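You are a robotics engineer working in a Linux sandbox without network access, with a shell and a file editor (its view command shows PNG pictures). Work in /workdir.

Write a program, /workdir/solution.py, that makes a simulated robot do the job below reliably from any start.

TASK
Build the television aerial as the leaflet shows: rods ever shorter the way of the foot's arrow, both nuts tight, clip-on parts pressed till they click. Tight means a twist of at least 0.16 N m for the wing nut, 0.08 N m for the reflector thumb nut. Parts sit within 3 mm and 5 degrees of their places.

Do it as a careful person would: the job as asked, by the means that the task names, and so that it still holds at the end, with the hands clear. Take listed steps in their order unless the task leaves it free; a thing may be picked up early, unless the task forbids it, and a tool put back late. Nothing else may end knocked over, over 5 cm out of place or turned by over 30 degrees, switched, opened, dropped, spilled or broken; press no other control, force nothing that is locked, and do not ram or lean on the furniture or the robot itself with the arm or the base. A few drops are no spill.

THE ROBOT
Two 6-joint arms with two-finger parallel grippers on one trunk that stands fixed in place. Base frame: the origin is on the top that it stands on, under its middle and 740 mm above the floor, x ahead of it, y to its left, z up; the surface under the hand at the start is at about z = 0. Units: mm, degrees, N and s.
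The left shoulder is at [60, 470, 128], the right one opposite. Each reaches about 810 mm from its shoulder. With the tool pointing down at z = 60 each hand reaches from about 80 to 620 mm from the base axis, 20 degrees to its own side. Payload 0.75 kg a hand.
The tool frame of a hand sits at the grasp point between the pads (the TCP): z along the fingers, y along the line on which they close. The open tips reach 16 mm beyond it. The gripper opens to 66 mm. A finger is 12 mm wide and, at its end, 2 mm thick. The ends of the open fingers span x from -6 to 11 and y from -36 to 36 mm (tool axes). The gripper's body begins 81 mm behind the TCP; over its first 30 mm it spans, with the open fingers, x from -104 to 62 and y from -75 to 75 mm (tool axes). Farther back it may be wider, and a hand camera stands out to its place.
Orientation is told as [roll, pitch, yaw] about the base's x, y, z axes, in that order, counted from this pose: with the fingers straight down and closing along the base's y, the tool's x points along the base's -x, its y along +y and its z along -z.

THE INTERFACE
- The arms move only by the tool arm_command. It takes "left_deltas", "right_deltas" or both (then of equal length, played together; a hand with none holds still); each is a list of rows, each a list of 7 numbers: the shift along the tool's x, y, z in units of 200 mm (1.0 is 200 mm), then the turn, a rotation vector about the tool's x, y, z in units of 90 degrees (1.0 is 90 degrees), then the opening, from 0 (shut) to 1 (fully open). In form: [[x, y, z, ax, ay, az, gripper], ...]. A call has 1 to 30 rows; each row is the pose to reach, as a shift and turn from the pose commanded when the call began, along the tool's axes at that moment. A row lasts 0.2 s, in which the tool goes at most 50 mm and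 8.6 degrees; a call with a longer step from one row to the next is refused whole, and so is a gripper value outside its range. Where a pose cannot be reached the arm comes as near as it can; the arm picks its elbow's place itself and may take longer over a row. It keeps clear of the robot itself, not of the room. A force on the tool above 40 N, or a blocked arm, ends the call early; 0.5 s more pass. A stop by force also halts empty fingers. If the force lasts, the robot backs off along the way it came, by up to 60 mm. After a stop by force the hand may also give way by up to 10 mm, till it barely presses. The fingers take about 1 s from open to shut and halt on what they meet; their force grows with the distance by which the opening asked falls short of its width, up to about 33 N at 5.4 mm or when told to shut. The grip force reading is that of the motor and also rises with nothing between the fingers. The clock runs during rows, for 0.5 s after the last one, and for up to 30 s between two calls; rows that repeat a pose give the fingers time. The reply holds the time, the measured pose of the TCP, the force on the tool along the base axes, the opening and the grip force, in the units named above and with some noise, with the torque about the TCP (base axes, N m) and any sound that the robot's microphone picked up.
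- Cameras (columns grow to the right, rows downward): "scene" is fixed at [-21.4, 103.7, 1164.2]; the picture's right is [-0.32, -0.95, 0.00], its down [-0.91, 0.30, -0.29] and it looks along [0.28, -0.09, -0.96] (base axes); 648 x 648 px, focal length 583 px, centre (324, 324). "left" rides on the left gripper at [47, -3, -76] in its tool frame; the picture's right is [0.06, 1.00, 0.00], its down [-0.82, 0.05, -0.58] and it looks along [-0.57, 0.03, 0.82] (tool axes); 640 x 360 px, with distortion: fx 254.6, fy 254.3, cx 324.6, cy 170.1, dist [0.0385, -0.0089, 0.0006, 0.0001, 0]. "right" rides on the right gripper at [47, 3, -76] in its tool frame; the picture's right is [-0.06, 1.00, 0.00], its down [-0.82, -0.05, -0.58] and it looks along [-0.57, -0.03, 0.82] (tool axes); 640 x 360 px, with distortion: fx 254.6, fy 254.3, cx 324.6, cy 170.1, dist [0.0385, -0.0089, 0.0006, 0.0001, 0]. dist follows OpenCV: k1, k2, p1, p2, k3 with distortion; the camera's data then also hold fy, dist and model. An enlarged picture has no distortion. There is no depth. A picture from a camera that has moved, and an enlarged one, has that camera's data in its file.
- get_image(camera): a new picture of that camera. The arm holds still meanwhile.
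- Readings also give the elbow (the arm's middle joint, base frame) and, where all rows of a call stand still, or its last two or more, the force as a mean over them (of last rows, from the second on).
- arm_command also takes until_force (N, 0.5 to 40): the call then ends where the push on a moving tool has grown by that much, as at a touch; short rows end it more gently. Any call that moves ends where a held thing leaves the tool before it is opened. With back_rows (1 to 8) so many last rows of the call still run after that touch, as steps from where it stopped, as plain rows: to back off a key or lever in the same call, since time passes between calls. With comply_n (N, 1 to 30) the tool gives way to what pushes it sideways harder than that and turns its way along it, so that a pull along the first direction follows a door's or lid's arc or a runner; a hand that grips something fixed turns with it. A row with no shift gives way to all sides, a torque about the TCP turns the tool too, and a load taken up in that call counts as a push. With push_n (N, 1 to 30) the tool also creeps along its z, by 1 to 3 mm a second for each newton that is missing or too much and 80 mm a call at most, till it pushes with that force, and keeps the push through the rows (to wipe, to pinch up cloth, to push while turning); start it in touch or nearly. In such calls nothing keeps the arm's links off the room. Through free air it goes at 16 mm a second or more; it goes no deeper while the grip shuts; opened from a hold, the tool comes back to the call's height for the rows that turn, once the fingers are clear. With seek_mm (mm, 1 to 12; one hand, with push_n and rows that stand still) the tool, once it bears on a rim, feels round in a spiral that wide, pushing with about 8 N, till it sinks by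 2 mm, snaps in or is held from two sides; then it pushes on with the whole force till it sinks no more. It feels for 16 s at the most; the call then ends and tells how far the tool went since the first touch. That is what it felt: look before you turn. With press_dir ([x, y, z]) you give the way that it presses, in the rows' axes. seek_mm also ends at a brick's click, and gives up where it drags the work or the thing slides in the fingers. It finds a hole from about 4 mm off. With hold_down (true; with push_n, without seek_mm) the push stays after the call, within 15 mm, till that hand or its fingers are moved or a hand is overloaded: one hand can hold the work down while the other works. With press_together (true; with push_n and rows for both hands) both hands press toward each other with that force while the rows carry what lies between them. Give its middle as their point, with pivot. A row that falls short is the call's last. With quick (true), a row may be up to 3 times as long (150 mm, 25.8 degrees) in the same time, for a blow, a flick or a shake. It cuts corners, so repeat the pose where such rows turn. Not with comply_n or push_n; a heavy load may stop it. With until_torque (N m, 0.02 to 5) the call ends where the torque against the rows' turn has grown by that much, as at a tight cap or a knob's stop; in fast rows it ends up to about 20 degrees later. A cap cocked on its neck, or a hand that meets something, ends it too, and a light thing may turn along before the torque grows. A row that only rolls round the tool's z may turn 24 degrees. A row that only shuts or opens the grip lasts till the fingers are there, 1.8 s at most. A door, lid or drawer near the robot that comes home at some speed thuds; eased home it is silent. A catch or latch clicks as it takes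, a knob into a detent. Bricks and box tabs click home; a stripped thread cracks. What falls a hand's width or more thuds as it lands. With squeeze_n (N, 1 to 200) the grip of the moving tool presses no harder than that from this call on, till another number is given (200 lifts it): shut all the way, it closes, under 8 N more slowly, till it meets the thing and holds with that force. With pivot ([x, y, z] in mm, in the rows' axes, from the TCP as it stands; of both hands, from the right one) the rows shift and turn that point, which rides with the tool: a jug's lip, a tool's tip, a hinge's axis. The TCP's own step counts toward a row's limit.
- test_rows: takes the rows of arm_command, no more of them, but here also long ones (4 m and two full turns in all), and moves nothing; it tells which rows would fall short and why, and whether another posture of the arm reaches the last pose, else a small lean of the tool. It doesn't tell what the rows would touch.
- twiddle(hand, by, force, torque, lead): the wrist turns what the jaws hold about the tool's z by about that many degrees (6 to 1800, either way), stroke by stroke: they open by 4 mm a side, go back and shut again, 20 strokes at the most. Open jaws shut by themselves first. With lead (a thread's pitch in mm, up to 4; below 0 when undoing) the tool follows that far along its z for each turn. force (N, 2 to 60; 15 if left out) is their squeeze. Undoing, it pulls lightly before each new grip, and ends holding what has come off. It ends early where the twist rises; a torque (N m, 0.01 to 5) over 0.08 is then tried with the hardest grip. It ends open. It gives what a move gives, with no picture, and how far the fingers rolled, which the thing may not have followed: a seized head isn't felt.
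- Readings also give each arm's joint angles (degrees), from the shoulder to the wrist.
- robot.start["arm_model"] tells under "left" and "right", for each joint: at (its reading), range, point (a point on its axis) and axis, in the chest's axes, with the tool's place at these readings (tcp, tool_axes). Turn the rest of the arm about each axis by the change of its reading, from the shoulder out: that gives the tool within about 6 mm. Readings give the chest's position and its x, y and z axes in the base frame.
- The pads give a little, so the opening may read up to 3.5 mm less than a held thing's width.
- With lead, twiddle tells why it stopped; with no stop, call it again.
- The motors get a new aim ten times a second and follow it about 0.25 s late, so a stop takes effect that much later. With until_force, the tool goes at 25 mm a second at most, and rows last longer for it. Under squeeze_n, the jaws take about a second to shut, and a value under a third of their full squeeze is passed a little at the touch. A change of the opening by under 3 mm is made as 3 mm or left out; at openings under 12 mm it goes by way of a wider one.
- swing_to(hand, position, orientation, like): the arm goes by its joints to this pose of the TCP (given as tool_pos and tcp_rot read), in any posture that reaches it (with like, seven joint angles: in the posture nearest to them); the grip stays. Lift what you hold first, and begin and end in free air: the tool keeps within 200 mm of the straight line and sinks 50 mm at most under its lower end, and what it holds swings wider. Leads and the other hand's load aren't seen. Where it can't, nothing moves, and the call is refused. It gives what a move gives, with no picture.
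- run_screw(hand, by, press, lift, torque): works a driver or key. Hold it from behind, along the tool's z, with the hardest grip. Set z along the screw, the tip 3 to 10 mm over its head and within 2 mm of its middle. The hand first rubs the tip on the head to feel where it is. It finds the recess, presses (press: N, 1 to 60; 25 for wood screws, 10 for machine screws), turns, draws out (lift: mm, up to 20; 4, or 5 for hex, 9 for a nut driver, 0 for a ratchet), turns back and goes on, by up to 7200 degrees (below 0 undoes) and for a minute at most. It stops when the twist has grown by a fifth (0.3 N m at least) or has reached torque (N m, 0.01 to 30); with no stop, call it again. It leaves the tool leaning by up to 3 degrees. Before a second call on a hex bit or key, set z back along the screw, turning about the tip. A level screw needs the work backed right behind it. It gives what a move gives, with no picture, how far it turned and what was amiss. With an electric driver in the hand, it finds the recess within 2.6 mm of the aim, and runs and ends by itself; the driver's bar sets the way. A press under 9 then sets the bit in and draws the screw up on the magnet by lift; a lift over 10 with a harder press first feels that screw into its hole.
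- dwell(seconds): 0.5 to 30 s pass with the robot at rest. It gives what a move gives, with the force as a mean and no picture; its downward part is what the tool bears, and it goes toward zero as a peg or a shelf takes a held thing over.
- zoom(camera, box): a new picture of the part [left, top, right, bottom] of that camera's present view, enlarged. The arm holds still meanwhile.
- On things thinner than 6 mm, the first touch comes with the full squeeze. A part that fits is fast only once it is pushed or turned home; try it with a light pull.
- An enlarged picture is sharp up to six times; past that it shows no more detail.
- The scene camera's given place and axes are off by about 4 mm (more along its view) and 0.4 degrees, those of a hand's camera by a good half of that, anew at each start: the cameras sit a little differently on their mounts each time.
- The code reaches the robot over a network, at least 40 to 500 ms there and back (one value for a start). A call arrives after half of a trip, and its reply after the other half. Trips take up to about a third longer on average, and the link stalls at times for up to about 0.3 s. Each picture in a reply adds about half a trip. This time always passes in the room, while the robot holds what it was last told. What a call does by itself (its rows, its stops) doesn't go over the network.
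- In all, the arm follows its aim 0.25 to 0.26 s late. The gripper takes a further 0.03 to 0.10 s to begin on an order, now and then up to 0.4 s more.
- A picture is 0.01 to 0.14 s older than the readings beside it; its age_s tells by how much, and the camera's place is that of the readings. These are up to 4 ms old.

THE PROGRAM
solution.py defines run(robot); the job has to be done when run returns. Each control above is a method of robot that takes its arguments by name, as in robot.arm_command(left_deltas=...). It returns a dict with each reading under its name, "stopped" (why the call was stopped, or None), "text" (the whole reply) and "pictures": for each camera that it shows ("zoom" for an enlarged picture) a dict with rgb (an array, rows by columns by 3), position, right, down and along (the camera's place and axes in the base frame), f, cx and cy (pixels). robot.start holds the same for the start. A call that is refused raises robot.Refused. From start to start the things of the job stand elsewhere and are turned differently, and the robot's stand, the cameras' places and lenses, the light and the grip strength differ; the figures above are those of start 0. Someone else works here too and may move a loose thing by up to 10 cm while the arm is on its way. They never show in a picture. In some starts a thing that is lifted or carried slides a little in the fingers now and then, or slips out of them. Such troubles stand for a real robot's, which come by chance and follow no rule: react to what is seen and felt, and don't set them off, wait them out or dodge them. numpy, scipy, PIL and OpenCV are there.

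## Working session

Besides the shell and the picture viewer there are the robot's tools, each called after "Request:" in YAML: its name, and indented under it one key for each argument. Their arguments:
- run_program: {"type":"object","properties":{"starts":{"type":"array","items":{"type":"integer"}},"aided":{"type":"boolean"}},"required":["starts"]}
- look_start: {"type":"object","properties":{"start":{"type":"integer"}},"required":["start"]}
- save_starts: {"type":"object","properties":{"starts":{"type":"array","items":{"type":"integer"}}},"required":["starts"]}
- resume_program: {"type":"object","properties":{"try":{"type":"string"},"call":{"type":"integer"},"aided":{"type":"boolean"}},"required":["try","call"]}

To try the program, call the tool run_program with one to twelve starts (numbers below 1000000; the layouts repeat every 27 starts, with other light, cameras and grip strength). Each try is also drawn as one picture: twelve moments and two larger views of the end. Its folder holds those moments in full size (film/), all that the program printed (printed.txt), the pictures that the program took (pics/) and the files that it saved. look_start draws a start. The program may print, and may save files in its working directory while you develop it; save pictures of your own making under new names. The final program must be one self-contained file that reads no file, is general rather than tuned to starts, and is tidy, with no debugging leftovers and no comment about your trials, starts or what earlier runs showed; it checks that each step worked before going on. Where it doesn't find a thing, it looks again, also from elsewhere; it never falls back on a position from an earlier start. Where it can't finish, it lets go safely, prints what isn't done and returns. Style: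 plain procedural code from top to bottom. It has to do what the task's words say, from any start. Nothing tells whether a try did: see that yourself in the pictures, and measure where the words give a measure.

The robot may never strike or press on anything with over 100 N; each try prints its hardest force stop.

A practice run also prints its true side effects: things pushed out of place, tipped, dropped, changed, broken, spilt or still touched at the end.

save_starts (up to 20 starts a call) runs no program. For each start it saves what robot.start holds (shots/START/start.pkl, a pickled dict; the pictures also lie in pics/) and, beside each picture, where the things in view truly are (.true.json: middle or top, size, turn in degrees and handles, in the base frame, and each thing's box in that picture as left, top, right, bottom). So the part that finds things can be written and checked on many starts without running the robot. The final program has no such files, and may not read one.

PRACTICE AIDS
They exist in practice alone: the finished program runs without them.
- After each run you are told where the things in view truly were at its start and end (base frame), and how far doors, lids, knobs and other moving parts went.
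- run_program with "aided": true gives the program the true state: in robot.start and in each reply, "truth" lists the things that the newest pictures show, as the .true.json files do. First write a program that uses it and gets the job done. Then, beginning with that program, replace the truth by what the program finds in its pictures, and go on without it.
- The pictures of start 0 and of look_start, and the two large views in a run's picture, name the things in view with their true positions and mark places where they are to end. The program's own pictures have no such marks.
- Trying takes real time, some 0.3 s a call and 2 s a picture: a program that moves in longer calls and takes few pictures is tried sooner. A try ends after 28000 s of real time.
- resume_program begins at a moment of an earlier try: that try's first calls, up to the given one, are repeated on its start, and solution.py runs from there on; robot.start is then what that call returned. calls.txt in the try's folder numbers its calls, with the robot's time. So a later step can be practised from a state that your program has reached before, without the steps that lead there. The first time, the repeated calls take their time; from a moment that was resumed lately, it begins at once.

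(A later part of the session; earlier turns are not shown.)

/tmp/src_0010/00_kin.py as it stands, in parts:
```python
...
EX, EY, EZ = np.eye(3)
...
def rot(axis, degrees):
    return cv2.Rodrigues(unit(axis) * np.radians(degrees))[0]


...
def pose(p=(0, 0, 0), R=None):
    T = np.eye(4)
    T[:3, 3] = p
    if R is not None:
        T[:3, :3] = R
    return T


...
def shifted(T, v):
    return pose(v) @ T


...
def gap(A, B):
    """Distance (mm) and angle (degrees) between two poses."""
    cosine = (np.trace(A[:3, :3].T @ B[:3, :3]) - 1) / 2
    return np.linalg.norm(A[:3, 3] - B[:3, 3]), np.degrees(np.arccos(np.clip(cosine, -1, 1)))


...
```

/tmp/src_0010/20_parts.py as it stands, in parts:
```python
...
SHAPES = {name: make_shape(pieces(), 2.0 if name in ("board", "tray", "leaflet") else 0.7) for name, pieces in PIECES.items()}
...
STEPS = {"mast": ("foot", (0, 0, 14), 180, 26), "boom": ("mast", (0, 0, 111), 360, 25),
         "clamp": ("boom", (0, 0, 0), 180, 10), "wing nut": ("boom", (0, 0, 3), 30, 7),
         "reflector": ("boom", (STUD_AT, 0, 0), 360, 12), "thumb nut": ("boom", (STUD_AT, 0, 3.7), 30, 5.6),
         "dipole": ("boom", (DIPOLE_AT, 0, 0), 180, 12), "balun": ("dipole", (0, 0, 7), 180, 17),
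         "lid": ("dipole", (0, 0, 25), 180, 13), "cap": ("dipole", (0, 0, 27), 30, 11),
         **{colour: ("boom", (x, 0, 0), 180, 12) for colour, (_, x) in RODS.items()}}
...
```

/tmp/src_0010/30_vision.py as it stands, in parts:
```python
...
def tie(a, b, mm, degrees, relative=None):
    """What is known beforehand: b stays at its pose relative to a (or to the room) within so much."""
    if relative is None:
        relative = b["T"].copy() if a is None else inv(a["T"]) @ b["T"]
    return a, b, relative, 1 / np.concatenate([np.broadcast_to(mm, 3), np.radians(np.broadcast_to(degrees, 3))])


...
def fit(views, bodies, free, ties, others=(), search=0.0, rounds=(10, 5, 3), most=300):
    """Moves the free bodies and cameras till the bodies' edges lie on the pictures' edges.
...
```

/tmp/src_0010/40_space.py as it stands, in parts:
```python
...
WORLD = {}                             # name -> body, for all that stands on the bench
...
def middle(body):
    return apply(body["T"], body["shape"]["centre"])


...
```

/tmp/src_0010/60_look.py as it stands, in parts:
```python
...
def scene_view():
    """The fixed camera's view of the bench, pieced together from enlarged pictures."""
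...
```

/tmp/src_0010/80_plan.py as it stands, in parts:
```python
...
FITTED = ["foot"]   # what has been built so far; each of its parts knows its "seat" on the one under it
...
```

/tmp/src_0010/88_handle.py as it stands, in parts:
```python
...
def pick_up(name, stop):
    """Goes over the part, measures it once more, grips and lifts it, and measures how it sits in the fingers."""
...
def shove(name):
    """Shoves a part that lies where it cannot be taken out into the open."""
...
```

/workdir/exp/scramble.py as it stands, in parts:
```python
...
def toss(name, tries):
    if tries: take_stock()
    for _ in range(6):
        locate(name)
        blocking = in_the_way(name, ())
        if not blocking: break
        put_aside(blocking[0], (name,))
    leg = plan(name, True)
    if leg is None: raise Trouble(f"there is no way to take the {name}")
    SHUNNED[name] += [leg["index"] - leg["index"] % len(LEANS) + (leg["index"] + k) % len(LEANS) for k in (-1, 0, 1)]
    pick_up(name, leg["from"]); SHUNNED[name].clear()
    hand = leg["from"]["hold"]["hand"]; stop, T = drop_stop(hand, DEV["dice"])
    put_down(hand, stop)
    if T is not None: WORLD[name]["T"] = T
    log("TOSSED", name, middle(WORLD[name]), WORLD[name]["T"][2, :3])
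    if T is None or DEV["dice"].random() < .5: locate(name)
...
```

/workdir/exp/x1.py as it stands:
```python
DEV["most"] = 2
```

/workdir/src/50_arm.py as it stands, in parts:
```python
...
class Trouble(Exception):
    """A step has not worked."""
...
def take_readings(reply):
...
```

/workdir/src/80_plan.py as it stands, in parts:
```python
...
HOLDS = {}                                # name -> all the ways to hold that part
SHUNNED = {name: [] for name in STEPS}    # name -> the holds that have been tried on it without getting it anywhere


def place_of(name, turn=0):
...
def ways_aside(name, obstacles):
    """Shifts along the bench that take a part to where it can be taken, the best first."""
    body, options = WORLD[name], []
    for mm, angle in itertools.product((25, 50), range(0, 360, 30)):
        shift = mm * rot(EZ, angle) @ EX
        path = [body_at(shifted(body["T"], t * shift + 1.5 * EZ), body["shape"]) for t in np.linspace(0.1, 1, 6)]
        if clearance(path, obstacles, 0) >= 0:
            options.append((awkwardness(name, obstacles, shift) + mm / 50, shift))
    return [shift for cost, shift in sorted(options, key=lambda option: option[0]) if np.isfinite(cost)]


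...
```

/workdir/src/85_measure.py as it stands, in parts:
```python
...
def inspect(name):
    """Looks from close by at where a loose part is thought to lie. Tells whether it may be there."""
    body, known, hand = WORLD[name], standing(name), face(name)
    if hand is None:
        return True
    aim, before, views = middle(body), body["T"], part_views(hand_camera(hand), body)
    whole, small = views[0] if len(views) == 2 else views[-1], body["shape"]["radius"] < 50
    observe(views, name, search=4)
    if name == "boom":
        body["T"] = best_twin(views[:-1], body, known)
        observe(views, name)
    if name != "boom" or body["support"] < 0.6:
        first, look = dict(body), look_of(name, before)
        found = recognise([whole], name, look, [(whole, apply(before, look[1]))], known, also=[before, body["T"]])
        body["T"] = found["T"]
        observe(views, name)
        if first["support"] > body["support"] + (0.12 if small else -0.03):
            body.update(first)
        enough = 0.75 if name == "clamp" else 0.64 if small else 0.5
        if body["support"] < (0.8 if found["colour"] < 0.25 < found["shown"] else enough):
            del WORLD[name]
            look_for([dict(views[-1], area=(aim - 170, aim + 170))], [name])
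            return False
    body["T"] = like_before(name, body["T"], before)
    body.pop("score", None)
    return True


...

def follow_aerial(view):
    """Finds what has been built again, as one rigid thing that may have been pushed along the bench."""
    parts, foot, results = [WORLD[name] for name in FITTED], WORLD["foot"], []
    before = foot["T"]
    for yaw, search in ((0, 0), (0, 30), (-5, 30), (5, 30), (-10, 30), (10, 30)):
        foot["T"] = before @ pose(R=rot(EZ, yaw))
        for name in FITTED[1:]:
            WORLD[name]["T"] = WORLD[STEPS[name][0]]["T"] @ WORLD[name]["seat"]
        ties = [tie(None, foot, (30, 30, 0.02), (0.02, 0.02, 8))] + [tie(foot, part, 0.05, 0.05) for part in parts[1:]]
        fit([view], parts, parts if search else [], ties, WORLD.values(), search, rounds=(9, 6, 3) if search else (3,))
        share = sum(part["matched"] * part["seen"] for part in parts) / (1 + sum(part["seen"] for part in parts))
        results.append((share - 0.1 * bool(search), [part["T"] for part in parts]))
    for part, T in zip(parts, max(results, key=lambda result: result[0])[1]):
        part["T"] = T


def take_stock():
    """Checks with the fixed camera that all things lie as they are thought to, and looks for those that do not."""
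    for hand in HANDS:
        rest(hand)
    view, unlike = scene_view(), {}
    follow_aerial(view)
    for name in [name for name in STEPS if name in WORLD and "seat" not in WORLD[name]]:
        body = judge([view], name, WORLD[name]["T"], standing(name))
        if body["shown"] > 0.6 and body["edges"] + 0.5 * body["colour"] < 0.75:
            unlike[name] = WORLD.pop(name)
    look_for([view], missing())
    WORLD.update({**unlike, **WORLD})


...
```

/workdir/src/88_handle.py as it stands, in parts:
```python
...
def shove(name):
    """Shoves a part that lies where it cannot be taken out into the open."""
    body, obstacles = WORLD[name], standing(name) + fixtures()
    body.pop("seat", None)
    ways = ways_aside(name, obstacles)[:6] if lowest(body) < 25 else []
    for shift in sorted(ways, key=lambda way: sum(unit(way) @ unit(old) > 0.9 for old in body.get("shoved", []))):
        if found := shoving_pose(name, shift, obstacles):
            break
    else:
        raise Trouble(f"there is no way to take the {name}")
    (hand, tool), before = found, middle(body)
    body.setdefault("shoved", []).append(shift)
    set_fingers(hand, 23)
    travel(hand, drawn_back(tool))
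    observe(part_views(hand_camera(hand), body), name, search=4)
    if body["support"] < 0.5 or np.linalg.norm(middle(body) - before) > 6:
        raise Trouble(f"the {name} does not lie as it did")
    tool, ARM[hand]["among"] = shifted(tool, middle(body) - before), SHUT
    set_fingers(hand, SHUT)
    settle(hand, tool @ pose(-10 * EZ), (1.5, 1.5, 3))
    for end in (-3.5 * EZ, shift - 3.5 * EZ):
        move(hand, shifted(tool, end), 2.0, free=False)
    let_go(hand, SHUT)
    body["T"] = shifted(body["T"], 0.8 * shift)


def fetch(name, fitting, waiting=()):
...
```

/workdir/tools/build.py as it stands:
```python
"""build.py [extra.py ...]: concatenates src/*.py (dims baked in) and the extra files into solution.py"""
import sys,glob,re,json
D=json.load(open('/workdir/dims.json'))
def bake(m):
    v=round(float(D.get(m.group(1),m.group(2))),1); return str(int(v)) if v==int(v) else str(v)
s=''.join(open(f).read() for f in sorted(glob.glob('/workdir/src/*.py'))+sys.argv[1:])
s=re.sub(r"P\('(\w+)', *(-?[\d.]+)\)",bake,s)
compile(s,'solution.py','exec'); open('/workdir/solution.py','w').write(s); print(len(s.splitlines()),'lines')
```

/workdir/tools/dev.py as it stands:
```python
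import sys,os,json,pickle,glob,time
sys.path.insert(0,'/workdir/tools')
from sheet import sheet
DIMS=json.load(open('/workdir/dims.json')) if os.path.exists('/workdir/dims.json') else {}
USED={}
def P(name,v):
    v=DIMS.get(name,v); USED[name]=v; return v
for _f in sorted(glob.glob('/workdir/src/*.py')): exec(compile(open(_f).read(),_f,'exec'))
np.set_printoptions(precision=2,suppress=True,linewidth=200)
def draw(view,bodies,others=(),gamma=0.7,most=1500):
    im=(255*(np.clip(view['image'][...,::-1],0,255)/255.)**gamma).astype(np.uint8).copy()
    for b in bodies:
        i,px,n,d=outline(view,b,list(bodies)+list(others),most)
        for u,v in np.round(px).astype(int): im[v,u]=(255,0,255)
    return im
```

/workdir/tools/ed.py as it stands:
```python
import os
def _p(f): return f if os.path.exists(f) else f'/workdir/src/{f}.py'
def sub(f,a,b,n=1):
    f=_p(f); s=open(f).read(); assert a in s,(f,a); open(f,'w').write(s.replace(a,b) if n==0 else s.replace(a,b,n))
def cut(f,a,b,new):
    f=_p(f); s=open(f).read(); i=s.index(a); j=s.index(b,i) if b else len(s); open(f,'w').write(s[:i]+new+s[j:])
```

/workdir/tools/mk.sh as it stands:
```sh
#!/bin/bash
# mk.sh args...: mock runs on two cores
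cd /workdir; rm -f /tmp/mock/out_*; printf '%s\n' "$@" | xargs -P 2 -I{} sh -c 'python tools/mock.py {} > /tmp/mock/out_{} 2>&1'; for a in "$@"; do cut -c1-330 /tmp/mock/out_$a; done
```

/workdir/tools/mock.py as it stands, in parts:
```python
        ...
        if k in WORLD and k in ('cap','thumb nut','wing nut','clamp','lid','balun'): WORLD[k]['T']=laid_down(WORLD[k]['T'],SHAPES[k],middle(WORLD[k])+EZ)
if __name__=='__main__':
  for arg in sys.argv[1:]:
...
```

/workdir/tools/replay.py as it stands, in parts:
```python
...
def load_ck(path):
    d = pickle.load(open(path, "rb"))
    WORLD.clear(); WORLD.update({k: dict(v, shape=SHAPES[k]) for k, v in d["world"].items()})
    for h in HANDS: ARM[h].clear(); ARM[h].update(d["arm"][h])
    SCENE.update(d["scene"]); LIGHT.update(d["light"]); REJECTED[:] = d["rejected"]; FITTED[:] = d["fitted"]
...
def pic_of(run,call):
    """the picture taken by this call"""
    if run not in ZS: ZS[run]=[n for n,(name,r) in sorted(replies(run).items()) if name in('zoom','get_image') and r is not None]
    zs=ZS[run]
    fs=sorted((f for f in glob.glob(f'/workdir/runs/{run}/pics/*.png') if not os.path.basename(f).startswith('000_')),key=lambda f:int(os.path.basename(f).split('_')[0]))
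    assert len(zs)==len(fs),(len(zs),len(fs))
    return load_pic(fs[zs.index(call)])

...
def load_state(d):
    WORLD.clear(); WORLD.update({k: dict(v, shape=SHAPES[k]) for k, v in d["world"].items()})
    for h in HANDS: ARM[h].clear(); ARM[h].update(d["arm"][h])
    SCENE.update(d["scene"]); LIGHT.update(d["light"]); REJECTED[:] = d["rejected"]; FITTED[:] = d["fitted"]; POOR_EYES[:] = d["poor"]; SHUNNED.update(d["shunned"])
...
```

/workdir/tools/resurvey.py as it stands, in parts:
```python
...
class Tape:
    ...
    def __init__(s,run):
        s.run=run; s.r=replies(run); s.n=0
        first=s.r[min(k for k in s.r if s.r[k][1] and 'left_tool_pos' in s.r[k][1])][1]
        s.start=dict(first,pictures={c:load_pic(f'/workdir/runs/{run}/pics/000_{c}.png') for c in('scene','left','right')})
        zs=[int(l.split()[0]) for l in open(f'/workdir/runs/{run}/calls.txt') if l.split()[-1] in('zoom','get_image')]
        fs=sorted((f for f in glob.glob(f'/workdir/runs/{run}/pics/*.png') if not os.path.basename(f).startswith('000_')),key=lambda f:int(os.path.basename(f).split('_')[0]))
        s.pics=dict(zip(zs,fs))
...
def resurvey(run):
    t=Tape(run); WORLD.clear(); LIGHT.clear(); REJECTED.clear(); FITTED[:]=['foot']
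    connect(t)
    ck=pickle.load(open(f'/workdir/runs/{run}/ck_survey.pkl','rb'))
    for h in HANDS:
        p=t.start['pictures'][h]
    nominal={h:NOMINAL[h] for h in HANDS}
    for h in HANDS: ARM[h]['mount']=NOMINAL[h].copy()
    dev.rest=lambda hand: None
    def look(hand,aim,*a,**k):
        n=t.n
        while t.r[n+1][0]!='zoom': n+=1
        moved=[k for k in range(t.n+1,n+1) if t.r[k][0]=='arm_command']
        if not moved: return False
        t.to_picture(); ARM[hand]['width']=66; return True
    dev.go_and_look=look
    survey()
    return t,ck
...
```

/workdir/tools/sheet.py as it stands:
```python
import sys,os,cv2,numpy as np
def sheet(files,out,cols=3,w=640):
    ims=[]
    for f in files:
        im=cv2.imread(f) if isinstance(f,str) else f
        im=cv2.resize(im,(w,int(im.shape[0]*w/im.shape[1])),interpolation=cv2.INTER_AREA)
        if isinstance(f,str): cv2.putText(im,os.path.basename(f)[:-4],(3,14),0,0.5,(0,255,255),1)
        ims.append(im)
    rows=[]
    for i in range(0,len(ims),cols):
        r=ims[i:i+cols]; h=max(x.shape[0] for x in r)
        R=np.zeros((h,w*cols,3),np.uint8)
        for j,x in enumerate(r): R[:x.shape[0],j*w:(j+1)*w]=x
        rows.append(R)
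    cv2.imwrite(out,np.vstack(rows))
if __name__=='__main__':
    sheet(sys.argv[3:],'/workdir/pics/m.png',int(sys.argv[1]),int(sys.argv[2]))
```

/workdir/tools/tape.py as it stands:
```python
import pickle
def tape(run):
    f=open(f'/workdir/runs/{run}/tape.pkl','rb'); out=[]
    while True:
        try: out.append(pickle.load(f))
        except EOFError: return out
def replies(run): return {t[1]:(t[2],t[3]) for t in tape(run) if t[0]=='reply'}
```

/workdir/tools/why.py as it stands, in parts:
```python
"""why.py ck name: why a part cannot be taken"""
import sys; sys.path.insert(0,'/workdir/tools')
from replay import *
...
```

```bash
cd /workdir && python - <<'EOF'
import sys; sys.path.insert(0,'/workdir/tools')
from ed import *
sub('80_plan','''SHUNNED = {name: [] for name in STEPS}    # name -> the holds that have been tried on it without getting it anywhere
''','''SHUNNED = {name: [] for name in STEPS}    # name -> the holds that have been tried on it without getting it anywhere
MISSES = {name: 0 for name in STEPS}      # name -> how often in a row it has not been got off the bench
''')
sub('80_plan','itertools.product((25, 50), range(0, 360, 30))','itertools.product((14, 25, 50), range(0, 360, 30))')
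sub('80_plan','+ mm / 50, shift))','+ abs(mm - 25) / 50, shift))')
sub('88_handle','''    """Shoves a part that lies where it cannot be taken out into the open."""''','''    """Shoves a part that lies where it cannot be taken out into the open. Tells whether there is a way to."""''')
sub('88_handle','''    else:
        raise Trouble(f"there is no way to take the {name}")
    (hand, tool), before = found, middle(body)
''','''    else:
        return False
    (hand, tool), before, MISSES[name] = found, middle(body), 0
''')
sub('88_handle','''    body["T"] = shifted(body["T"], 0.8 * shift)
''','''    body["T"] = shifted(body["T"], 0.8 * shift)
    return True
''')
sub('88_handle','''        if leg is None:
            shove(name)
            continue
''','''        if (leg is None or MISSES[name] >= 2 and SHAPES[name]["radius"] < 35) and shove(name):
            continue
        if leg is None:
            raise Trouble(f"there is no way to take the {name}")
        MISSES[name] += 1
''')
sub('88_handle','''        pick_up(name, leg["from"])
        if leg["last"]:''','''        pick_up(name, leg["from"])
        MISSES[name] = 0
        if leg["last"]:''')
EOF
grep -n "shove\|ways_aside" exp/*.py tools/*.py | head; cat exp/x3.py; cat src/30_vision.py | sed -n 1,232p
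```

```text
exp/harness.py:101:for _n in "inspect search plan shove shoving_pose pick_up put_down put_aside take_stock let_go lower_into_place press turn_nut reach_part do_step explored_route found_on_aerial".split(): traced(_n)
tools/mock.py:21:            close=a['among'] and ('turn_nut' in top or 'lower_into_place' in top or 'put_down' in top or 'pick_up' in top or 'press_home' in top or 'shove' in top)
tools/mock.py:25:                    if c<-1.7 and not('turn_nut' in top and 'nut' in n) and not('press_home' in top and n==FITTED[-1]) and not('shove' in top and n in STEPS):
tools/mock.py:26:                        k=(hand,a['held'],n,[t for t in top if t in('pick_up','put_down','let_go','station','face','turn_nut','lower_into_place','watch','rest','press_home','shove')][-1:][0]); HITS[k]=min(HITS.get(k,0),round(float(c),1))
tools/mock.py:101:    print(f"calls {DEV['n']} cpu {time.time()-t:.0f} picks {text.count('> pick_up')} shoves {[l.split()[3] for l in text.splitlines() if '> shove ' in l]} aside {[l.split()[3] for l in text.splitlines() if '> put_aside' in l]} nowhere {[l.split()[2] for l in text.splitlines() if 'NOWHERE' in l]} explored {text.count('< explored_route [')} hits {HITS}",flush=True)
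def run(robot):
    robot = Proxy(robot); restore("/workdir/runs/057_start301/ck_fail1.pkl", robot); DEV["most"] = 3
    stop = fetch("cap", False); put_down(stop["hold"]["hand"], stop); locate("cap"); print("cap at", middle(WORLD["cap"]))
    for h in HANDS: rest(h)

# ---------------------------------------------------------------- seeing: fit the edges of known shapes to pictures
# A body is a dict with a pose "T" and a "shape"; a camera is a dict with a pose "T".

def camera_pose(picture):
    axes = np.column_stack([picture["right"], picture["down"], picture["along"]])
    return pose(picture["position"], Rotation.from_matrix(axes).as_matrix())


def make_view(picture, camera):
    image = cv2.GaussianBlur(np.asarray(picture["rgb"], np.float32), (0, 0), 0.8)
    slope = np.linalg.norm(image[::3, 2::3][:, :-1] - image[::3, :-2:3][:, :-1], axis=2) / 2
    grain = np.median(slope / (image[::3, 2::3][:, :-1].mean(2) + 30))
    return {"camera": camera, "f": picture["f"], "centre": np.array([picture["cx"], picture["cy"]]) - 0.5,
            "image": image, "size": np.array(image.shape[1::-1]), "faint": max(0.008, 2.0 * grain)}


def project(view, points):
    """Pixels of points that are given in the camera's frame."""
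    return view["centre"] + view["f"] * points[..., :2] / np.maximum(points[..., 2:], 1e-3)


def hidden(points, eye, body, grow):
    """Which of the points (room frame) the body hides from the eye."""
    back = inv(body["T"])
    points, eye, shape = apply(back, points), apply(back, eye), body["shape"]
    rays = points - eye
    share = np.clip((shape["centre"] - eye) @ rays.T / np.sum(rays * rays, 1), 0, 1)
    near = np.linalg.norm(eye + share[:, None] * rays - shape["centre"], axis=1) < shape["radius"] + grow + 1
    out = np.zeros(len(points), bool)
    if near.any():
        normals, offsets = shape["planes"][:, :3].astype(np.float32), (shape["planes"][:, 3] + grow).astype(np.float32)
        start = points[near].astype(np.float32) @ normals.T - offsets
        fall = start - (normals @ eye.astype(np.float32) - offsets)
        cross = start / np.where(np.abs(fall) < 1e-6, np.float32(1e-6), fall)
        enter = np.maximum.reduceat(np.where(fall >= 0, cross, np.float32(0)), shape["first"], axis=1)
        leave = np.minimum.reduceat(np.where(fall < 0, cross, np.float32(1)), shape["first"], axis=1)
        out[near] = np.any(np.minimum(leave, 1) > np.maximum(enter, 0), axis=1)
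    return out


def blind(view):
    """The parts of the robot that hide things in the view; some of them ride with the camera."""
    return [dict(body, T=view["camera"]["T"] @ body["T"]) if "rides" in body else body for body in view.get("blind", ())]


def outline(view, body, others=(), most=300, border=4):
    """The body's visible edge samples: their indices, pixels, normals in the picture and depths."""
    shape = body["shape"]
    M = inv(view["camera"]["T"]) @ body["T"]
    eye = inv(M)[:3, 3]
    rays = eye - shape["points"]
    fa, fb = np.einsum("ij,ij->i", rays, shape["na"]) > 0, np.einsum("ij,ij->i", rays, shape["nb"]) > 0
    index = np.flatnonzero(np.where(shape["smooth"], fa != fb, fa | fb))
    local = apply(M, shape["points"][index])
    pixels = project(view, local)
    tangents = project(view, local + 0.1 * shape["along"][index] @ M[:3, :3].T) - pixels
    length = np.linalg.norm(tangents, axis=1)
    keep = (local[:, 2] > 20) & np.all((pixels > border) & (pixels < view["size"] - 1 - border), 1)
    keep = np.flatnonzero(keep & (length * local[:, 2] > 0.025 * view["f"]))
    keep = keep[::1 + len(keep) // (2 * most)]
    points, eye = apply(body["T"], shape["points"][index[keep]]), view["camera"]["T"][:3, 3]
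    free = ~hidden(points, eye, body, -0.06)
    for other in [*others, *blind(view)]:
        if other is not body and free.any():
            free[free] = ~hidden(points[free], eye, other, other.get("halo", -0.3))
    keep = keep[free]
    keep = keep[np.unique(np.linspace(0, len(keep) - 1, min(most, len(keep))).astype(int))]
    normals = tangents[keep, ::-1] * [1, -1] / length[keep, None]
    return index[keep], pixels[keep], normals, local[keep, 2]


def edges_across(view, pixels, normals, reach):
    """The four strongest edges along each normal: their offsets and strengths (0 to 1)."""
    steps = np.arange(-reach - 2, reach + 3, dtype=np.float32)
    aside = np.array([-2.5, 0, 2.5])[None, :, None, None] * (normals[:, ::-1] * [1, -1])[:, None, None, :]
    grid = pixels[:, None, None, :] + aside + steps[None, None, :, None] * normals[:, None, None, :]
    profile = cv2.remap(view["image"], grid.reshape(-1, len(steps), 2).astype(np.float32), None, cv2.INTER_LINEAR,
                        borderMode=cv2.BORDER_REPLICATE).reshape(len(pixels), 3, len(steps), 3).mean(1)
    slope = np.linalg.norm(profile[:, 2:] - profile[:, :-2], axis=2) / 2
    before, here, after = slope[:, :-2], slope[:, 1:-1], slope[:, 2:]
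    contrast = np.where((here >= before) & (here > after), here / (profile[:, 2:-2].mean(2) + 30), 0)
    offsets = steps[2:-2] + (after - before) / np.maximum(2 * (2 * here - before - after), 1e-6)
    best = np.argsort(-contrast, axis=1)[:, :4]
    contrast = np.take_along_axis(contrast, best, 1)
    strength = contrast ** 2 / (contrast ** 2 + (2 * view["faint"]) ** 2)
    return np.take_along_axis(offsets, best, 1), strength * (0.5 + 0.5 * contrast / (contrast[:, :1] + 1e-6))


def edge_maps(view, shrink):
    """For eight directions, how near each pixel of the shrunk picture is to an edge with that normal."""
    if ("edges", shrink) not in view:
        image = cv2.resize(view["image"], None, fx=1 / shrink, fy=1 / shrink, interpolation=cv2.INTER_AREA)
        level = 8 * (cv2.blur(image, (3, 3)).mean(2) + 30)
        gx, gy = cv2.Sobel(image, cv2.CV_32F, 1, 0), cv2.Sobel(image, cv2.CV_32F, 0, 1)
        c, s = (gx * gx - gy * gy).sum(2) / level ** 2, 2 * (gx * gy).sum(2) / level ** 2
        power = np.hypot(c, s) + 1e-9
        strength = power / (power + (2.5 * view["faint"] * shrink ** 0.5) ** 2)
        strength *= power / cv2.dilate(power, np.ones((3, 3)))
        maps = []
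        for angle in np.arange(8) * np.pi / 4:
            response = strength * np.maximum((c * float(np.cos(angle)) + s * float(np.sin(angle))) / power, 0) ** 2
            near = np.maximum(response, 0.8 * cv2.dilate(response, np.ones((3, 3))))
            maps.append(np.maximum(near, 0.45 * cv2.dilate(response, np.ones((5, 5)))))
        view["edges", shrink] = np.array(maps, np.float32)
    return view["edges", shrink]


def slide_scores(maps, layers, pixels, reach, size):
    """The mean of the maps under the pixels, for every shift of up to reach pixels."""
    total = np.zeros((2 * reach + 1, 2 * reach + 1), np.float32)
    width, height = map(int, size)
    for layer, (u, v) in zip(layers.tolist(), np.round(pixels).astype(int).tolist()):
        u0, v0, u1, v1 = max(u - reach, 0), max(v - reach, 0), min(u + reach + 1, width), min(v + reach + 1, height)
        if u1 > u0 and v1 > v0:
            total[v0 - v + reach:v1 - v + reach, u0 - u + reach:u1 - u + reach] += maps[layer][v0:v1, u0:u1]
    return total / max(len(pixels), 1)


def directions(normals):
    return np.round(np.arctan2(normals[:, 1], normals[:, 0]) * 8 / np.pi).astype(int) % 8


def best_shift(view, pixels, normals, reach):
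    """The shift of up to reach pixels that lays the samples on edges best."""
    shrink = 2 if reach < 40 else 3 if reach < 90 else 4
    small = int(reach / shrink) + 1
    maps = edge_maps(view, shrink)
    scores = slide_scores(maps, directions(normals), (pixels + 0.5) / shrink - 0.5, small, maps.shape[:0:-1])
    steps = np.arange(-small, small + 1)
    scores -= 0.06 * np.hypot(*np.meshgrid(steps, steps)) / small
    v, u = np.unravel_index(np.argmax(scores), scores.shape)
    return np.array([steps[u], steps[v]]) * shrink


def cross_matrix(v):
    return np.array([[0, -v[2], v[1]], [v[2], 0, -v[0]], [-v[1], v[0], 0]])


def tie(a, b, mm, degrees, relative=None):
    """What is known beforehand: b stays at its pose relative to a (or to the room) within so much."""
    if relative is None:
        relative = b["T"].copy() if a is None else inv(a["T"]) @ b["T"]
    return a, b, relative, 1 / np.concatenate([np.broadcast_to(mm, 3), np.radians(np.broadcast_to(degrees, 3))])


def solve_poses(matches, ties, free, blur):
    """One Gauss-Newton step on the free poses; edges count by how near they are, on the scale blur."""
    slot = {id(node): slice(6 * i, 6 * i + 6) for i, node in enumerate(free)}
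    H, g = 1e-9 * np.eye(6 * len(free)), np.zeros(6 * len(free))

    def add(terms, residual, weight):
        terms = [(slot[id(node)], J) for node, J in terms if id(node) in slot]
        for rows, J in terms:
            g[rows] += J.T @ (weight * residual)
            for columns, K in terms:
                H[rows, columns] += J.T @ (weight[:, None] * K)

    for m in matches:
        view, body, normals = m["view"], m["body"], m["normals"]
        M = inv(view["camera"]["T"]) @ body["T"]
        local = apply(M, m["points"])
        scale = view["f"] / local[:, 2]
        miss = np.sum(project(view, local) * normals, 1)[:, None] - m["at"]
        sigma = np.hypot(0.6, body["shape"]["haze"][m["index"]] * scale)
        off = miss if m["guide"] is None else m["guide"][:, None] - m["at"]
        odds = m["strength"] * np.exp(-0.5 * (off / np.maximum(sigma, blur * m["reach"])[:, None]) ** 2)
        residual = np.sum(odds * miss, 1) / (odds.sum(1) + 1e-9)
        m.update(guide=None, weight=odds.sum(1) / (odds.sum(1) + 0.15))
        G = scale[:, None] * np.column_stack([normals, -np.sum(normals * local[:, :2], 1) / local[:, 2]])
        B = G @ M[:3, :3]
        weight = m["weight"] / (9 * np.maximum(sigma, 0.5 * blur * m["reach"]) ** 2)
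        add([(body, np.hstack([B, np.cross(m["points"], B)])), (view["camera"], np.hstack([-G, np.cross(G, local)]))],
            residual, weight)
    for a, b, relative, stiffness in ties:
        error = inv(relative if a is None else a["T"] @ relative) @ b["T"]
        back = inv(relative)
        R = back[:3, :3]
        lever = np.block([[R, cross_matrix(back[:3, 3]) @ R], [np.zeros((3, 3)), R]])
        add([(b, np.eye(6)), (a, -lever)], np.concatenate([error[:3, 3], rotvec(error)]), stiffness ** 2)
    step = -np.linalg.solve(H, g)
    for node in free:
        d = step[slot[id(node)]]
        node["T"] = node["T"] @ pose(d[:3], cv2.Rodrigues(d[3:])[0])
    return H


def outlines(views, bodies, others, most, search):
    """Each body's outline in each view, slid by up to search mm onto the edges there; a "group" slides as one."""
    for view in views:
        groups = {}
        for body in bodies:
            line = outline(view, body, others, most)
            if len(line[0]) >= 8:
                groups.setdefault(body.get("group", id(body)), []).append((body, *line))
        for group in groups.values():
            pixels, normals, depths = (np.concatenate([line[k] for line in group]) for k in (2, 3, 4))
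            shift = best_shift(view, pixels, normals, search * view["f"] / np.median(depths)) if search else 0
            for body, index, pixels, normals, depths in group:
                yield view, body, index, pixels + shift, normals, np.max(body["shape"]["haze"][index] * view["f"] / depths)


def support(matches):
    """Which share of the edges has been found, where the few across a long thing count as much as the many along it."""
    found, counts = np.zeros((2, len(matches), 6))
    for i, m in enumerate(matches):
        sector = np.round(np.arctan2(m["normals"][:, 1], m["normals"][:, 0]) * 6 / np.pi).astype(int) % 6
        found[i], counts[i] = np.bincount(sector, m["weight"] > 0.5, 6), np.bincount(sector, minlength=6)
    return np.sum(found / (counts + 12)) / (np.sum(counts / (counts + 12)) + 1e-6)


def fit(views, bodies, free, ties, others=(), search=0.0, rounds=(10, 5, 3), most=300):
    """Moves the free bodies and cameras till the bodies' edges lie on the pictures' edges.

    Notes in each body which share of its edges was "matched", out of how many "seen", and their "support"."""
    others = list(others) + [b for b in bodies if not any(b is o for o in others)]
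    for turn, reach in enumerate(rounds):
        matches = []
        for view, body, index, pixels, normals, haze in outlines(views, bodies, others, most, search * (turn == 0)):
            offsets, strength = edges_across(view, pixels, normals, max(reach, min(int(2 * haze) + 2, 10)))
            guide = np.sum(pixels * normals, 1)
            matches.append({"view": view, "body": body, "points": body["shape"]["points"][index], "index": index,
                            "normals": normals, "at": guide[:, None] + offsets, "strength": strength,
                            "guide": guide, "reach": reach})
        for blur in (0.5, 0.4, 0.3, 0.2):
            information = solve_poses(matches, ties, free, blur)
    for body in bodies:
        own = [m for m in matches if m["body"] is body]
        weights = np.concatenate([m["weight"] for m in own] + [[]])
        body.update(seen=len(weights), matched=np.sum(weights > 0.5) / max(len(weights), 1), support=support(own))
    return information, matches
```

```bash
cd /workdir && cat src/60_look.py; grep -c AERIAL runs/05[0369]*/log.txt | grep -v ":0"
```

```text
# ---------------------------------------------------------------- taking pictures

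SCENE = {}   # the fixed camera
POOR_EYES = []   # places from which a hand's camera has not made things out
BENCH = np.array([(x, y, z) for x in (10, 620) for y in (-700, 600) for z in (0, 60)], float)


def zoom(camera, box):
    return RIG["robot"].zoom(camera=camera, box=[round(float(edge), 1) for edge in box])["pictures"]["zoom"]


def scene_view():
    """The fixed camera's view of the bench, pieced together from enlarged pictures."""
    whole, scale, side = SCENE["picture"], 3, 216
    centre = np.array([whole["cx"], whole["cy"]])
    pixels = project({"f": whole["f"], "centre": centre}, apply(inv(SCENE["T"]), BENCH))
    low, high = np.clip(pixels.min(0), 0, 640).astype(int), np.clip(pixels.max(0) + 1, 8, 648).astype(int)
    hull, size = cv2.convexHull(pixels.astype(np.float32)), np.maximum(high - low, 8) * scale
    image = np.zeros((size[1], size[0], 3), np.uint8)
    for corner in itertools.product(*(np.minimum(range(a, max(b, a + 1), side), 648 - side) for a, b in zip(low, high))):
        square = np.float32(corner + side * np.array([(0, 0), (1, 0), (1, 1), (0, 1)]))
        if cv2.intersectConvexConvex(hull, square)[0] > 0:
            tile = zoom("scene", [*corner, *square[2]])
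            gain = whole["f"] * scale / tile["f"]
            shift = (centre - low) * scale - 0.5 - gain * (np.array([tile["cx"], tile["cy"]]) - 0.5)
            cv2.warpAffine(tile["rgb"], np.c_[gain * np.eye(2), np.round(shift, 2)], tuple(size.tolist()), image,
                           cv2.INTER_NEAREST, cv2.BORDER_TRANSPARENT)
    cx, cy = (centre - low) * scale
    view = make_view({"rgb": image, "f": whole["f"] * scale, "cx": cx, "cy": cy}, SCENE)
    return dict(view, area=(BENCH.min(0), BENCH.max(0)), blind=arm_bodies("left") + arm_bodies("right") + robot_stands())


def hand_camera(hand):
    arm = ARM[hand]
    return {"T": arm["T"] @ arm["mount"], "hand": hand, "q": arm["q"]}


def hand_view(camera, aim=None, size=None):
    """A hand camera's view of so many mm round the aim, or all that it sees."""
    box = [0, 0, 640, 360]
    if aim is not None:
        local = apply(inv(camera["T"]), aim)
        flat = local[:2] / max(local[2], 1)
        pixel = np.array([324.6, 170.1]) + 254.5 * flat * (1 + 0.035 * min(flat @ flat, 2))
        half = np.clip(0.5 * size * 254.5 / max(local[2], 1), 30, 180) * np.array([16 / 9, 1])
        pixel = np.clip(pixel, half, np.array([640, 360]) - half)
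        box = [*(pixel - half), *(pixel + half)]
    return dict(make_view(zoom(camera["hand"], box), camera), blind=blind_spots(camera))


def blind_spots(camera):
    """What of the robot may hide things from a hand's camera; its own fingers go with the camera."""
    arm = ARM[camera["hand"]]
    fingers = finger_bodies(inv(arm["mount"]), arm["width"], FINGERS_SEEN)
    other = arm_bodies(OTHER[camera["hand"]])
    return ([dict(body, rides=True, halo=1.0) for body in fingers]
            + [dict(body, halo=2.0) for body in other] + robot_stands())


def letdowns(eyes):
    """How often the view from about each of these places has been of no use."""
    return sum((np.linalg.norm(eyes - eye, axis=-1) < 55 for eye in POOR_EYES), np.zeros(eyes.shape[:-1]))


def viewpoints(hand, aim, distances, elevations, points=()):
    """The reachable tool poses from which the hand's camera sees the aim, and as many of the points as can be."""
    arm, poses = ARM[hand], []
    rays = [inv(arm["mount"] @ pose(R=rot(EX, pitch))) for pitch in ((8, 21) if len(points) else (8,))]
    for distance, elevation, azimuth, ray in itertools.product(distances, elevations, range(0, 360, 20), rays):
        back = rot(EZ, azimuth) @ rot(EY, -elevation) @ EX
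        T = frame(aim + distance * back, rot(EZ, azimuth) @ EY, -back)
        poses.append(T @ joint_turn(2, np.arange(0, 360, 30)) @ ray)
    poses = np.concatenate(poses)
    qs = joints_for(hand, poses)
    poses, qs = poses[joint_room(qs) > 3], qs[joint_room(qs) > 3]
    cost = np.abs(qs - arm["q"]) @ [1, 1, 1, 0.5, 0.5, 0.2] + 8 * np.maximum(15 - joint_room(qs), 0) + 1.5 * np.abs(qs[:, 3])
    cost += 250 * letdowns((poses @ arm["mount"])[:, :3, 3])
    if len(points):
        screens = [body for body in standing() + fixtures() if np.linalg.norm(middle(body) - aim) < 120 + body["shape"]["radius"]]
        shares = np.array([seen_share(hand, T, FULL_WIDTH, points, screens) for T in poses])
        good = shares > 0.55 * shares.max(initial=0)
        poses, cost = poses[good], (cost - 700 * shares)[good]
    return poses[np.argsort(cost)]


def seen_share(hand, T, width, points, screens):
    """Which share of the points the hand's camera would see with the tool at T."""
    camera = T @ ARM[hand]["mount"]
    local = apply(inv(camera), points)
    inside = np.all(np.abs(local[:, :2]) < local[:, 2:] * [1.05, 0.6], 1)
    return np.mean(inside & in_sight(camera[:3, 3], points, finger_bodies(T, width - 3, FINGERS_SEEN) + screens))


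def in_sight(eye, points, bodies):
    free = np.ones(len(points), bool)
    for body in bodies:
        free &= ~hidden(points, eye, body, -0.3)
    return free


def go_and_look(hand, aim, distances=(270,), elevations=(70, 55), points=(), margin=30):
    """Takes the hand to where its camera sees the aim from above. Tells whether there is such a place."""
    obstacles, mount = standing() + fixtures(), ARM[hand]["mount"]
    return travel_to_any(hand, (T for T in viewpoints(hand, aim, distances, elevations, points)
                                if T[2, 3] > 15 + 4 * margin and hand_fits(hand, T, FULL_WIDTH, obstacles, margin)
                                and in_sight((T @ mount)[:3, 3], np.array([aim + 30 * EZ]), fixtures()).all()))
runs/050_start144/log.txt:1
runs/050_start152/log.txt:2
runs/050_start176/log.txt:1
runs/050_start43/log.txt:1
runs/050_start59/log.txt:2
runs/050_start98/log.txt:2
runs/053_start20/log.txt:2
runs/053_start21/log.txt:2
runs/053_start25/log.txt:2
runs/053_start48/log.txt:2
runs/053_start52/log.txt:1
runs/056_start102/log.txt:2
runs/056_start78/log.txt:2
runs/059_start310/log.txt:1
runs/059_start311/log.txt:3
runs/059_start312/log.txt:1
runs/059_start313/log.txt:8
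runs/059_start314/log.txt:8
runs/059_start315/log.txt:2
runs/059_start317/log.txt:1
runs/059_start319/log.txt:1
```

```bash
cd /workdir && python - <<'EOF'
import sys; sys.path.insert(0,'/workdir/tools')
from ed import *
cut('85_measure','def follow_aerial(view):','def take_stock():','''def follow_aerial(view):
    """Finds what has been built again, as one rigid thing that may have been pushed along the bench."""
    parts, foot, results = [WORLD[name] for name in FITTED], WORLD["foot"], []
    before = foot["T"]
    for yaw, search in [(0, 0), *itertools.product((0, -5, 5, -10, 10), [30]), *itertools.product(range(-42, 43, 3), [190])]:
        if search > 30 and max(result[0] for result in results) > 0.45:
            break
        foot["T"] = before @ pose(R=rot(EZ, yaw))
        for name in FITTED[1:]:
            WORLD[name]["T"] = WORLD[STEPS[name][0]]["T"] @ WORLD[name]["seat"]
        ties = [tie(None, foot, (search + 1, search + 1, 0.02), (0.02, 0.02, 8))] + [tie(foot, p, 0.05, 0.05) for p in parts[1:]]
        fit([view], parts, parts if search else [], ties, WORLD.values(), search, rounds=(9, 6, 3) if search else (3,))
        share = sum(part["matched"] * part["seen"] for part in parts) / (1 + sum(part["seen"] for part in parts))
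        results.append((share - 0.1 * bool(search), [part["T"] for part in parts]))
    for part, T in zip(parts, max(results, key=lambda result: result[0])[1]):
        part["T"] = T
    return [round(float(r[0]),2) for r in results]


''')
EOF
cat > /tmp/fa.py <<'EOF'
import sys; sys.path.insert(0,'/workdir/tools')
from replay import *
import dev
def stock_views(run):
    rep=replies(run); load_ck(f'/workdir/runs/{run}/ck_survey.pkl' if os.path.exists(f'/workdir/runs/{run}/ck_survey.pkl') else f'/workdir/runs/{run}/ck_end.pkl')
    for t in tape(run):
        if t[0]=='enter' and t[2]=='take_stock':
            load_state(t[4]); n=t[1]+1
            while n in rep and rep[n][0]!='zoom':
                if rep[n][1] and 'left_tool_pos' in rep[n][1]: take_readings(rep[n][1])
                n+=1
            it=iter(range(n,n+40)); dev.zoom=lambda c,b: pic_of(run,next(it))
            yield t[1],scene_view()
if __name__=='__main__':
  for run in sys.argv[1:]:
    for n,view in stock_views(run):
        T=WORLD['foot']['T']; t=time.time(); r=follow_aerial(view)
        print(run,n,FITTED[-1],np.round(gap(T,WORLD['foot']['T']),1),WORLD['foot']['T'][:2,3].round(),r[:6],max(r[6:],default=None),f'{time.time()-t:.1f}s')
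EOF
python /tmp/fa.py 050_start144 050_start152 050_start176 050_start43 050_start59 050_start98 053_start20 053_start21 056_start102 056_start78 059_start310 059_start311 059_start314 2>&1 | tail -40
```

```text
050_start144 1102 orange [1.2 0.4] [357. -65.] [0.62, 0.69, 0.33, 0.32, 0.24, 0.31] None 1.5s
050_start152 340 clamp [3.8 0.5] [368.  28.] [0.38, 0.62, 0.28, 0.31, 0.23, 0.17] None 0.5s
050_start152 669 reflector [3.6 0.4] [368.  28.] [0.38, 0.67, 0.3, 0.32, 0.27, 0.22] None 0.7s
050_start176 125 foot [0. 0.] [369. -74.] [0.68, 0.68, 0.54, 0.47, 0.26, 0.28] None 0.2s
050_start43 697 thumb nut [2.7 0.4] [367.  31.] [0.57, 0.63, 0.36, 0.36, 0.27, 0.26] None 0.7s
050_start59 81 foot [0. 0.] [369. -74.] [0.75, 0.7, 0.71, 0.7, 0.58, 0.29] None 0.2s
050_start59 338 clamp [1.1 0.8] [368. -74.] [0.56, 0.7, 0.68, 0.7, 0.35, 0.33] None 0.5s
050_start98 142 mast [1.8 0.1] [365.  35.] [0.42, 0.7, 0.62, 0.66, 0.34, 0.31] None 0.3s
050_start98 354 clamp [0.8 0.2] [364.  35.] [0.67, 0.76, 0.4, 0.38, 0.24, 0.24] None 0.5s
053_start20 265 clamp [0.7 0.2] [375. 133.] [0.67, 0.68, 0.33, 0.35, 0.25, 0.22] None 0.5s
053_start20 368 clamp [0. 0.] [375. 133.] [0.76, 0.69, 0.34, 0.37, 0.25, 0.22] None 0.5s
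053_start21 99 foot [0. 0.] [363. 129.] [0.63, 0.63, 0.47, 0.55, 0.21, 0.22] None 0.2s
053_start21 141 foot [0. 0.] [363. 129.] [0.63, 0.6, 0.38, 0.53, 0.25, 0.24] None 0.2s
056_start102 260 foot [0. 0.] [365. 131.] [0.79, 0.71, 0.56, 0.55, 0.22, 0.22] None 0.2s
056_start102 506 clamp [1.9 0.8] [363. 132.] [0.52, 0.71, 0.39, 0.47, 0.27, 0.31] None 0.5s
056_start78 81 foot [0. 0.] [365.  29.] [0.84, 0.75, 0.75, 0.66, 0.24, 0.24] None 0.1s
056_start78 1081 red [0.5 0.4] [364.  29.] [0.72, 0.75, 0.3, 0.31, 0.17, 0.16] None 1.3s
059_start310 178 foot [0. 0.] [371.  25.] [0.72, 0.72, 0.72, 0.6, 0.27, 0.29] None 0.1s
059_start311 259 foot [0. 0.] [367. -70.] [0.63, 0.37, 0.37, 0.39, 0.28, 0.23] None 0.2s
059_start311 306 foot [0. 0.] [367. -70.] [0.63, 0.36, 0.42, 0.43, 0.24, 0.23] None 0.2s
059_start311 909 clamp [0. 0.] [366. -71.] [0.67, 0.66, 0.37, 0.38, 0.26, 0.23] None 0.5s
059_start314 642 clamp [0.5 0.2] [371.  34.] [0.73, 0.73, 0.35, 0.39, 0.22, 0.25] None 0.5s
059_start314 1340 balun [171.9  17.6] [323. 198.] [0.11, 0.02, 0.01, 0.01, 0.02, 0.02] 0.33 6.7s
059_start314 1456 balun [166.6  18.5] [324. 195.] [0.11, 0.01, -0.01, 0.02, 0.01, 0.05] 0.43 6.8s
059_start314 1535 balun [166.6  18.1] [322. 198.] [0.11, 0.02, 0.0, 0.01, -0.01, 0.01] 0.3 7.4s
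059_start314 1615 balun [162.4  18.6] [321. 198.] [0.1, -0.0, 0.0, 0.03, 0.02, 0.03] 0.41 6.9s
059_start314 1700 balun [163.3  18.5] [322. 198.] [0.11, 0.01, 0.01, 0.02, -0.01, 0.02] 0.35 6.6s
059_start314 1789 balun [159.2  18.1] [321. 197.] [0.11, 0.01, 0.0, 0.0, 0.01, 0.02] 0.43 6.7s
059_start314 1877 balun [152.1  18.3] [322. 194.] [0.08, -0.02, 0.0, 0.02, -0.01, 0.01] 0.71 5.2s
```

```bash
cd /workdir && python - <<'EOF'
import sys; sys.path.insert(0,'/workdir/tools')
from ed import *
cut('85_measure','def follow_aerial(view):','def take_stock():','''def fit_aerial(view, T, search):
    """Fits what has been built, as one rigid thing, from this pose of the foot on. Gives how well it fits, and that pose."""
    parts, foot = [WORLD[name] for name in FITTED], WORLD["foot"]
    foot["T"] = T
    for name in FITTED[1:]:
        WORLD[name]["T"] = WORLD[STEPS[name][0]]["T"] @ WORLD[name]["seat"]
    ties = [tie(None, foot, (200, 200, 0.02), (0.02, 0.02, 8))] + [tie(foot, part, 0.05, 0.05) for part in parts[1:]]
    fit([view], parts, parts if search else [], ties, WORLD.values(), search, rounds=(9, 6, 3) if search else (3,))
    share = sum(part["matched"] * part["seen"] for part in parts) / (30 + sum(part["seen"] for part in parts))
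    return share - 0.1 * bool(search), foot["T"]


def follow_aerial(view):
    """Finds the aerial again, which may have been pushed along the bench: near where it stood, or else further round."""
    before = WORLD["foot"]["T"]
    results = [fit_aerial(view, before, 0)]
    for yaws, search in (((0, -5, 5, -10, 10), 30), (range(-42, 43, 3), 190)):
        rough = sorted((fit_aerial(view, before @ pose(R=rot(EZ, yaw)), search) for yaw in yaws), key=lambda fit: -fit[0])
        results += [fit_aerial(view, T, 10) for _, T in rough[:3]]
        share, T = max(results, key=lambda result: result[0])
        if share > 0.45:
            break
    fit_aerial(view, T if share > 0.35 else before, 0)
    return round(share,2)


''')
EOF
cat > /tmp/fb.py <<'EOF'
import sys; sys.path.insert(0,'/tmp')
from fa import *
rng=np.random.default_rng(0)
for run in sys.argv[1:]:
    for n,view in stock_views(run):
        T=WORLD['foot']['T']; s=follow_aerial(view); T0=WORLD['foot']['T']; out=[]
        for k in range(3):
            a=rng.uniform(0,360); WORLD['foot']['T']=shifted(T0,rng.uniform(35,110)*rot(EZ,a)@EX)@pose(R=rot(EZ,rng.uniform(-30,30)))
            s2=follow_aerial(view); out.append((float(s2),*[round(float(x),1) for x in gap(T0,WORLD['foot']['T'])]))
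        print(run,n,FITTED[-1],s,np.round(gap(T,T0),1),out,flush=True)
EOF
(python /tmp/fb.py 050_start144 050_start152 050_start176 050_start43 050_start59 050_start98 053_start20 > /tmp/o1 2>&1 &  python /tmp/fb.py 053_start21 056_start102 056_start78 059_start310 059_start311 059_start314 > /tmp/o2 2>&1; wait); cat /tmp/o1 /tmp/o2
```

```text
050_start144 1102 orange 0.69 [1.2 0.4] [(0.7, 0.2, 0.1), (0.7, 0.1, 0.1), (0.7, 0.3, 0.1)]
050_start152 340 clamp 0.6 [3.8 0.5] [(0.61, 0.1, 0.0), (0.61, 0.1, 0.0), (0.6, 0.2, 0.0)]
050_start152 669 reflector 0.66 [3.6 0.4] [(0.66, 0.2, 0.0), (0.67, 0.2, 0.0), (0.66, 0.1, 0.0)]
050_start176 125 foot 0.62 [0. 0.] [(0.61, 0.5, 0.2), (0.62, 0.5, 0.2), (0.61, 0.5, 0.2)]
050_start43 697 thumb nut 0.62 [2.5 0.5] [(0.66, 0.3, 0.1), (0.64, 0.2, 0.0), (0.66, 0.4, 0.1)]
050_start59 81 foot 0.69 [0. 0.] [(0.63, 1.5, 0.2), (0.63, 1.4, 0.2), (0.64, 1.5, 0.2)]
050_start59 338 clamp 0.68 [1.1 0.8] [(0.68, 0.0, 0.0), (0.68, 0.1, 0.0), (0.68, 0.0, 0.0)]
050_start98 142 mast 0.67 [1.8 0.1] [(0.67, 0.1, 0.0), (0.67, 0.1, 0.0), (0.67, 0.1, 0.0)]
050_start98 354 clamp 0.75 [0.8 0.2] [(0.76, 0.1, 0.0), (0.76, 0.1, 0.0), (0.76, 0.2, 0.0)]
053_start20 265 clamp 0.66 [0.7 0.2] [(0.67, 0.1, 0.0), (0.67, 0.1, 0.0), (0.66, 0.0, 0.0)]
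053_start20 368 clamp 0.74 [0. 0.] [(0.66, 0.1, 0.0), (0.67, 0.1, 0.0), (0.67, 0.1, 0.0)]
053_start21 99 foot 0.58 [0. 0.] [(0.58, 0.5, 0.0), (0.58, 0.5, 0.0), (0.58, 0.5, 0.0)]
053_start21 141 foot 0.57 [0. 0.] [(0.55, 0.5, 0.0), (0.55, 0.5, 0.0), (0.55, 0.4, 0.0)]
056_start102 260 foot 0.72 [0. 0.] [(0.63, 0.3, 0.0), (0.63, 0.3, 0.0), (0.63, 0.3, 0.0)]
056_start102 506 clamp 0.69 [1.9 0.8] [(0.69, 0.0, 0.0), (0.69, 0.1, 0.0), (0.69, 0.2, 0.0)]
056_start78 81 foot 0.76 [0. 0.] [(0.69, 0.1, 0.0), (0.69, 0.1, 0.0), (0.69, 0.1, 0.0)]
056_start78 1081 red 0.74 [0.5 0.4] [(0.74, 0.0, 0.0), (0.74, 0.1, 0.0), (0.74, 0.1, 0.0)]
059_start310 178 foot 0.66 [0. 0.] [(0.65, 1.2, 0.1), (0.65, 1.2, 0.1), (0.65, 1.2, 0.1)]
059_start311 259 foot 0.58 [0. 0.] [(0.36, 0.9, 0.1), (0.34, 105.7, 8.1), (0.35, 82.2, 25.6)]
059_start311 306 foot 0.58 [0. 0.] [(0.35, 106.6, 0.0), (0.32, 81.5, 29.7), (0.36, 0.7, 0.1)]
059_start311 909 clamp 0.65 [0. 0.] [(0.63, 0.5, 0.3), (0.63, 0.5, 0.3), (0.48, 0.6, 0.7)]
059_start314 642 clamp 0.71 [0. 0.] [(0.71, 0.5, 0.2), (0.71, 0.5, 0.2), (0.7, 0.4, 0.2)]
059_start314 1340 balun 0.7 [168.   16.5] [(0.7, 0.1, 0.0), (0.7, 0.1, 0.0), (0.71, 0.1, 0.0)]
059_start314 1456 balun 0.71 [166.3  17.8] [(0.71, 0.1, 0.0), (0.71, 0.1, 0.0), (0.71, 0.1, 0.0)]
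059_start314 1535 balun 0.71 [162.4  17.4] [(0.71, 0.1, 0.0), (0.71, 0.1, 0.0), (0.71, 0.1, 0.0)]
059_start314 1615 balun 0.7 [158.5  18.5] [(0.71, 0.0, 0.0), (0.7, 0.1, 0.0), (0.7, 0.1, 0.0)]
059_start314 1700 balun 0.7 [159.2  17.7] [(0.7, 0.1, 0.0), (0.7, 0.0, 0.0), (0.7, 0.1, 0.0)]
059_start314 1789 balun 0.7 [155.4  18. ] [(0.7, 0.1, 0.0), (0.7, 0.1, 0.0), (0.7, 0.1, 0.0)]
059_start314 1877 balun 0.7 [152.1  18.3] [(0.71, 0.1, 0.0), (0.71, 0.0, 0.0), (0.71, 0.1, 0.0)]
```

```bash
cd /workdir && python - <<'EOF'
import sys; sys.path.insert(0,'/workdir/tools')
from ed import *
sub('85_measure','''    return round(share,2)
''','')
sub('85_measure','''for yaw in yaws), key=lambda fit: -fit[0])''','''for yaw in yaws), key=lambda r: -r[0])''')
EOF
rm -rf /tmp/src_0200; cp -r src /tmp/src_0200; python tools/build.py && python /tmp/lint.py; tools/mk.sh 0 3 7 5:201 9:202 13:203
```

```text
2876 lines
unused _
unused function run
no docstring: ['take_readings', 'connect']
keys never read: {'grey', 'orange', 'yellow', 'white', 'black', 'cap', 'balun', 'blue', 'wood', 'reflector', 'lid', 'red', 'green', 'dipole', 'metal', 'clamp', 'brass', 'dark', 'mixed'}
--- 0
calls 765 cpu 89 picks 20 shoves [] aside [] nowhere [] explored 2 hits {}
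--- 3
calls 977 cpu 136 picks 28 shoves [] aside ['blue', 'yellow', 'green', 'white', 'blue'] nowhere [] explored 1 hits {}
--- 7
calls 835 cpu 102 picks 22 shoves [] aside ['yellow', 'blue', 'green', 'white'] nowhere [] explored 1 hits {}
--- 5:201
calls 749 cpu 94 picks 20 shoves [] aside [] nowhere [] explored 0 hits {('left', None, 'board', 'pick_up'): -2.7}
--- 9:202
calls 781 cpu 116 picks 21 shoves [] aside [] nowhere [] explored 1 hits {}
--- 13:203
calls 787 cpu 103 picks 21 shoves [] aside [] nowhere [] explored 0 hits {('right', None, 'board', 'pick_up'): -2.7}
```

```bash
cd /workdir && echo 'DEV["most"] = 12' > exp/x1.py && python tools/build.py exp/harness.py exp/x1.py && ls resume.txt; df -h /workdir | tail -1; du -sh runs
```

```text
3023 lines
/dev/vda        252G   25G   57G  31% /
23G	runs
ls: cannot access 'resume.txt': No such file or directory
```

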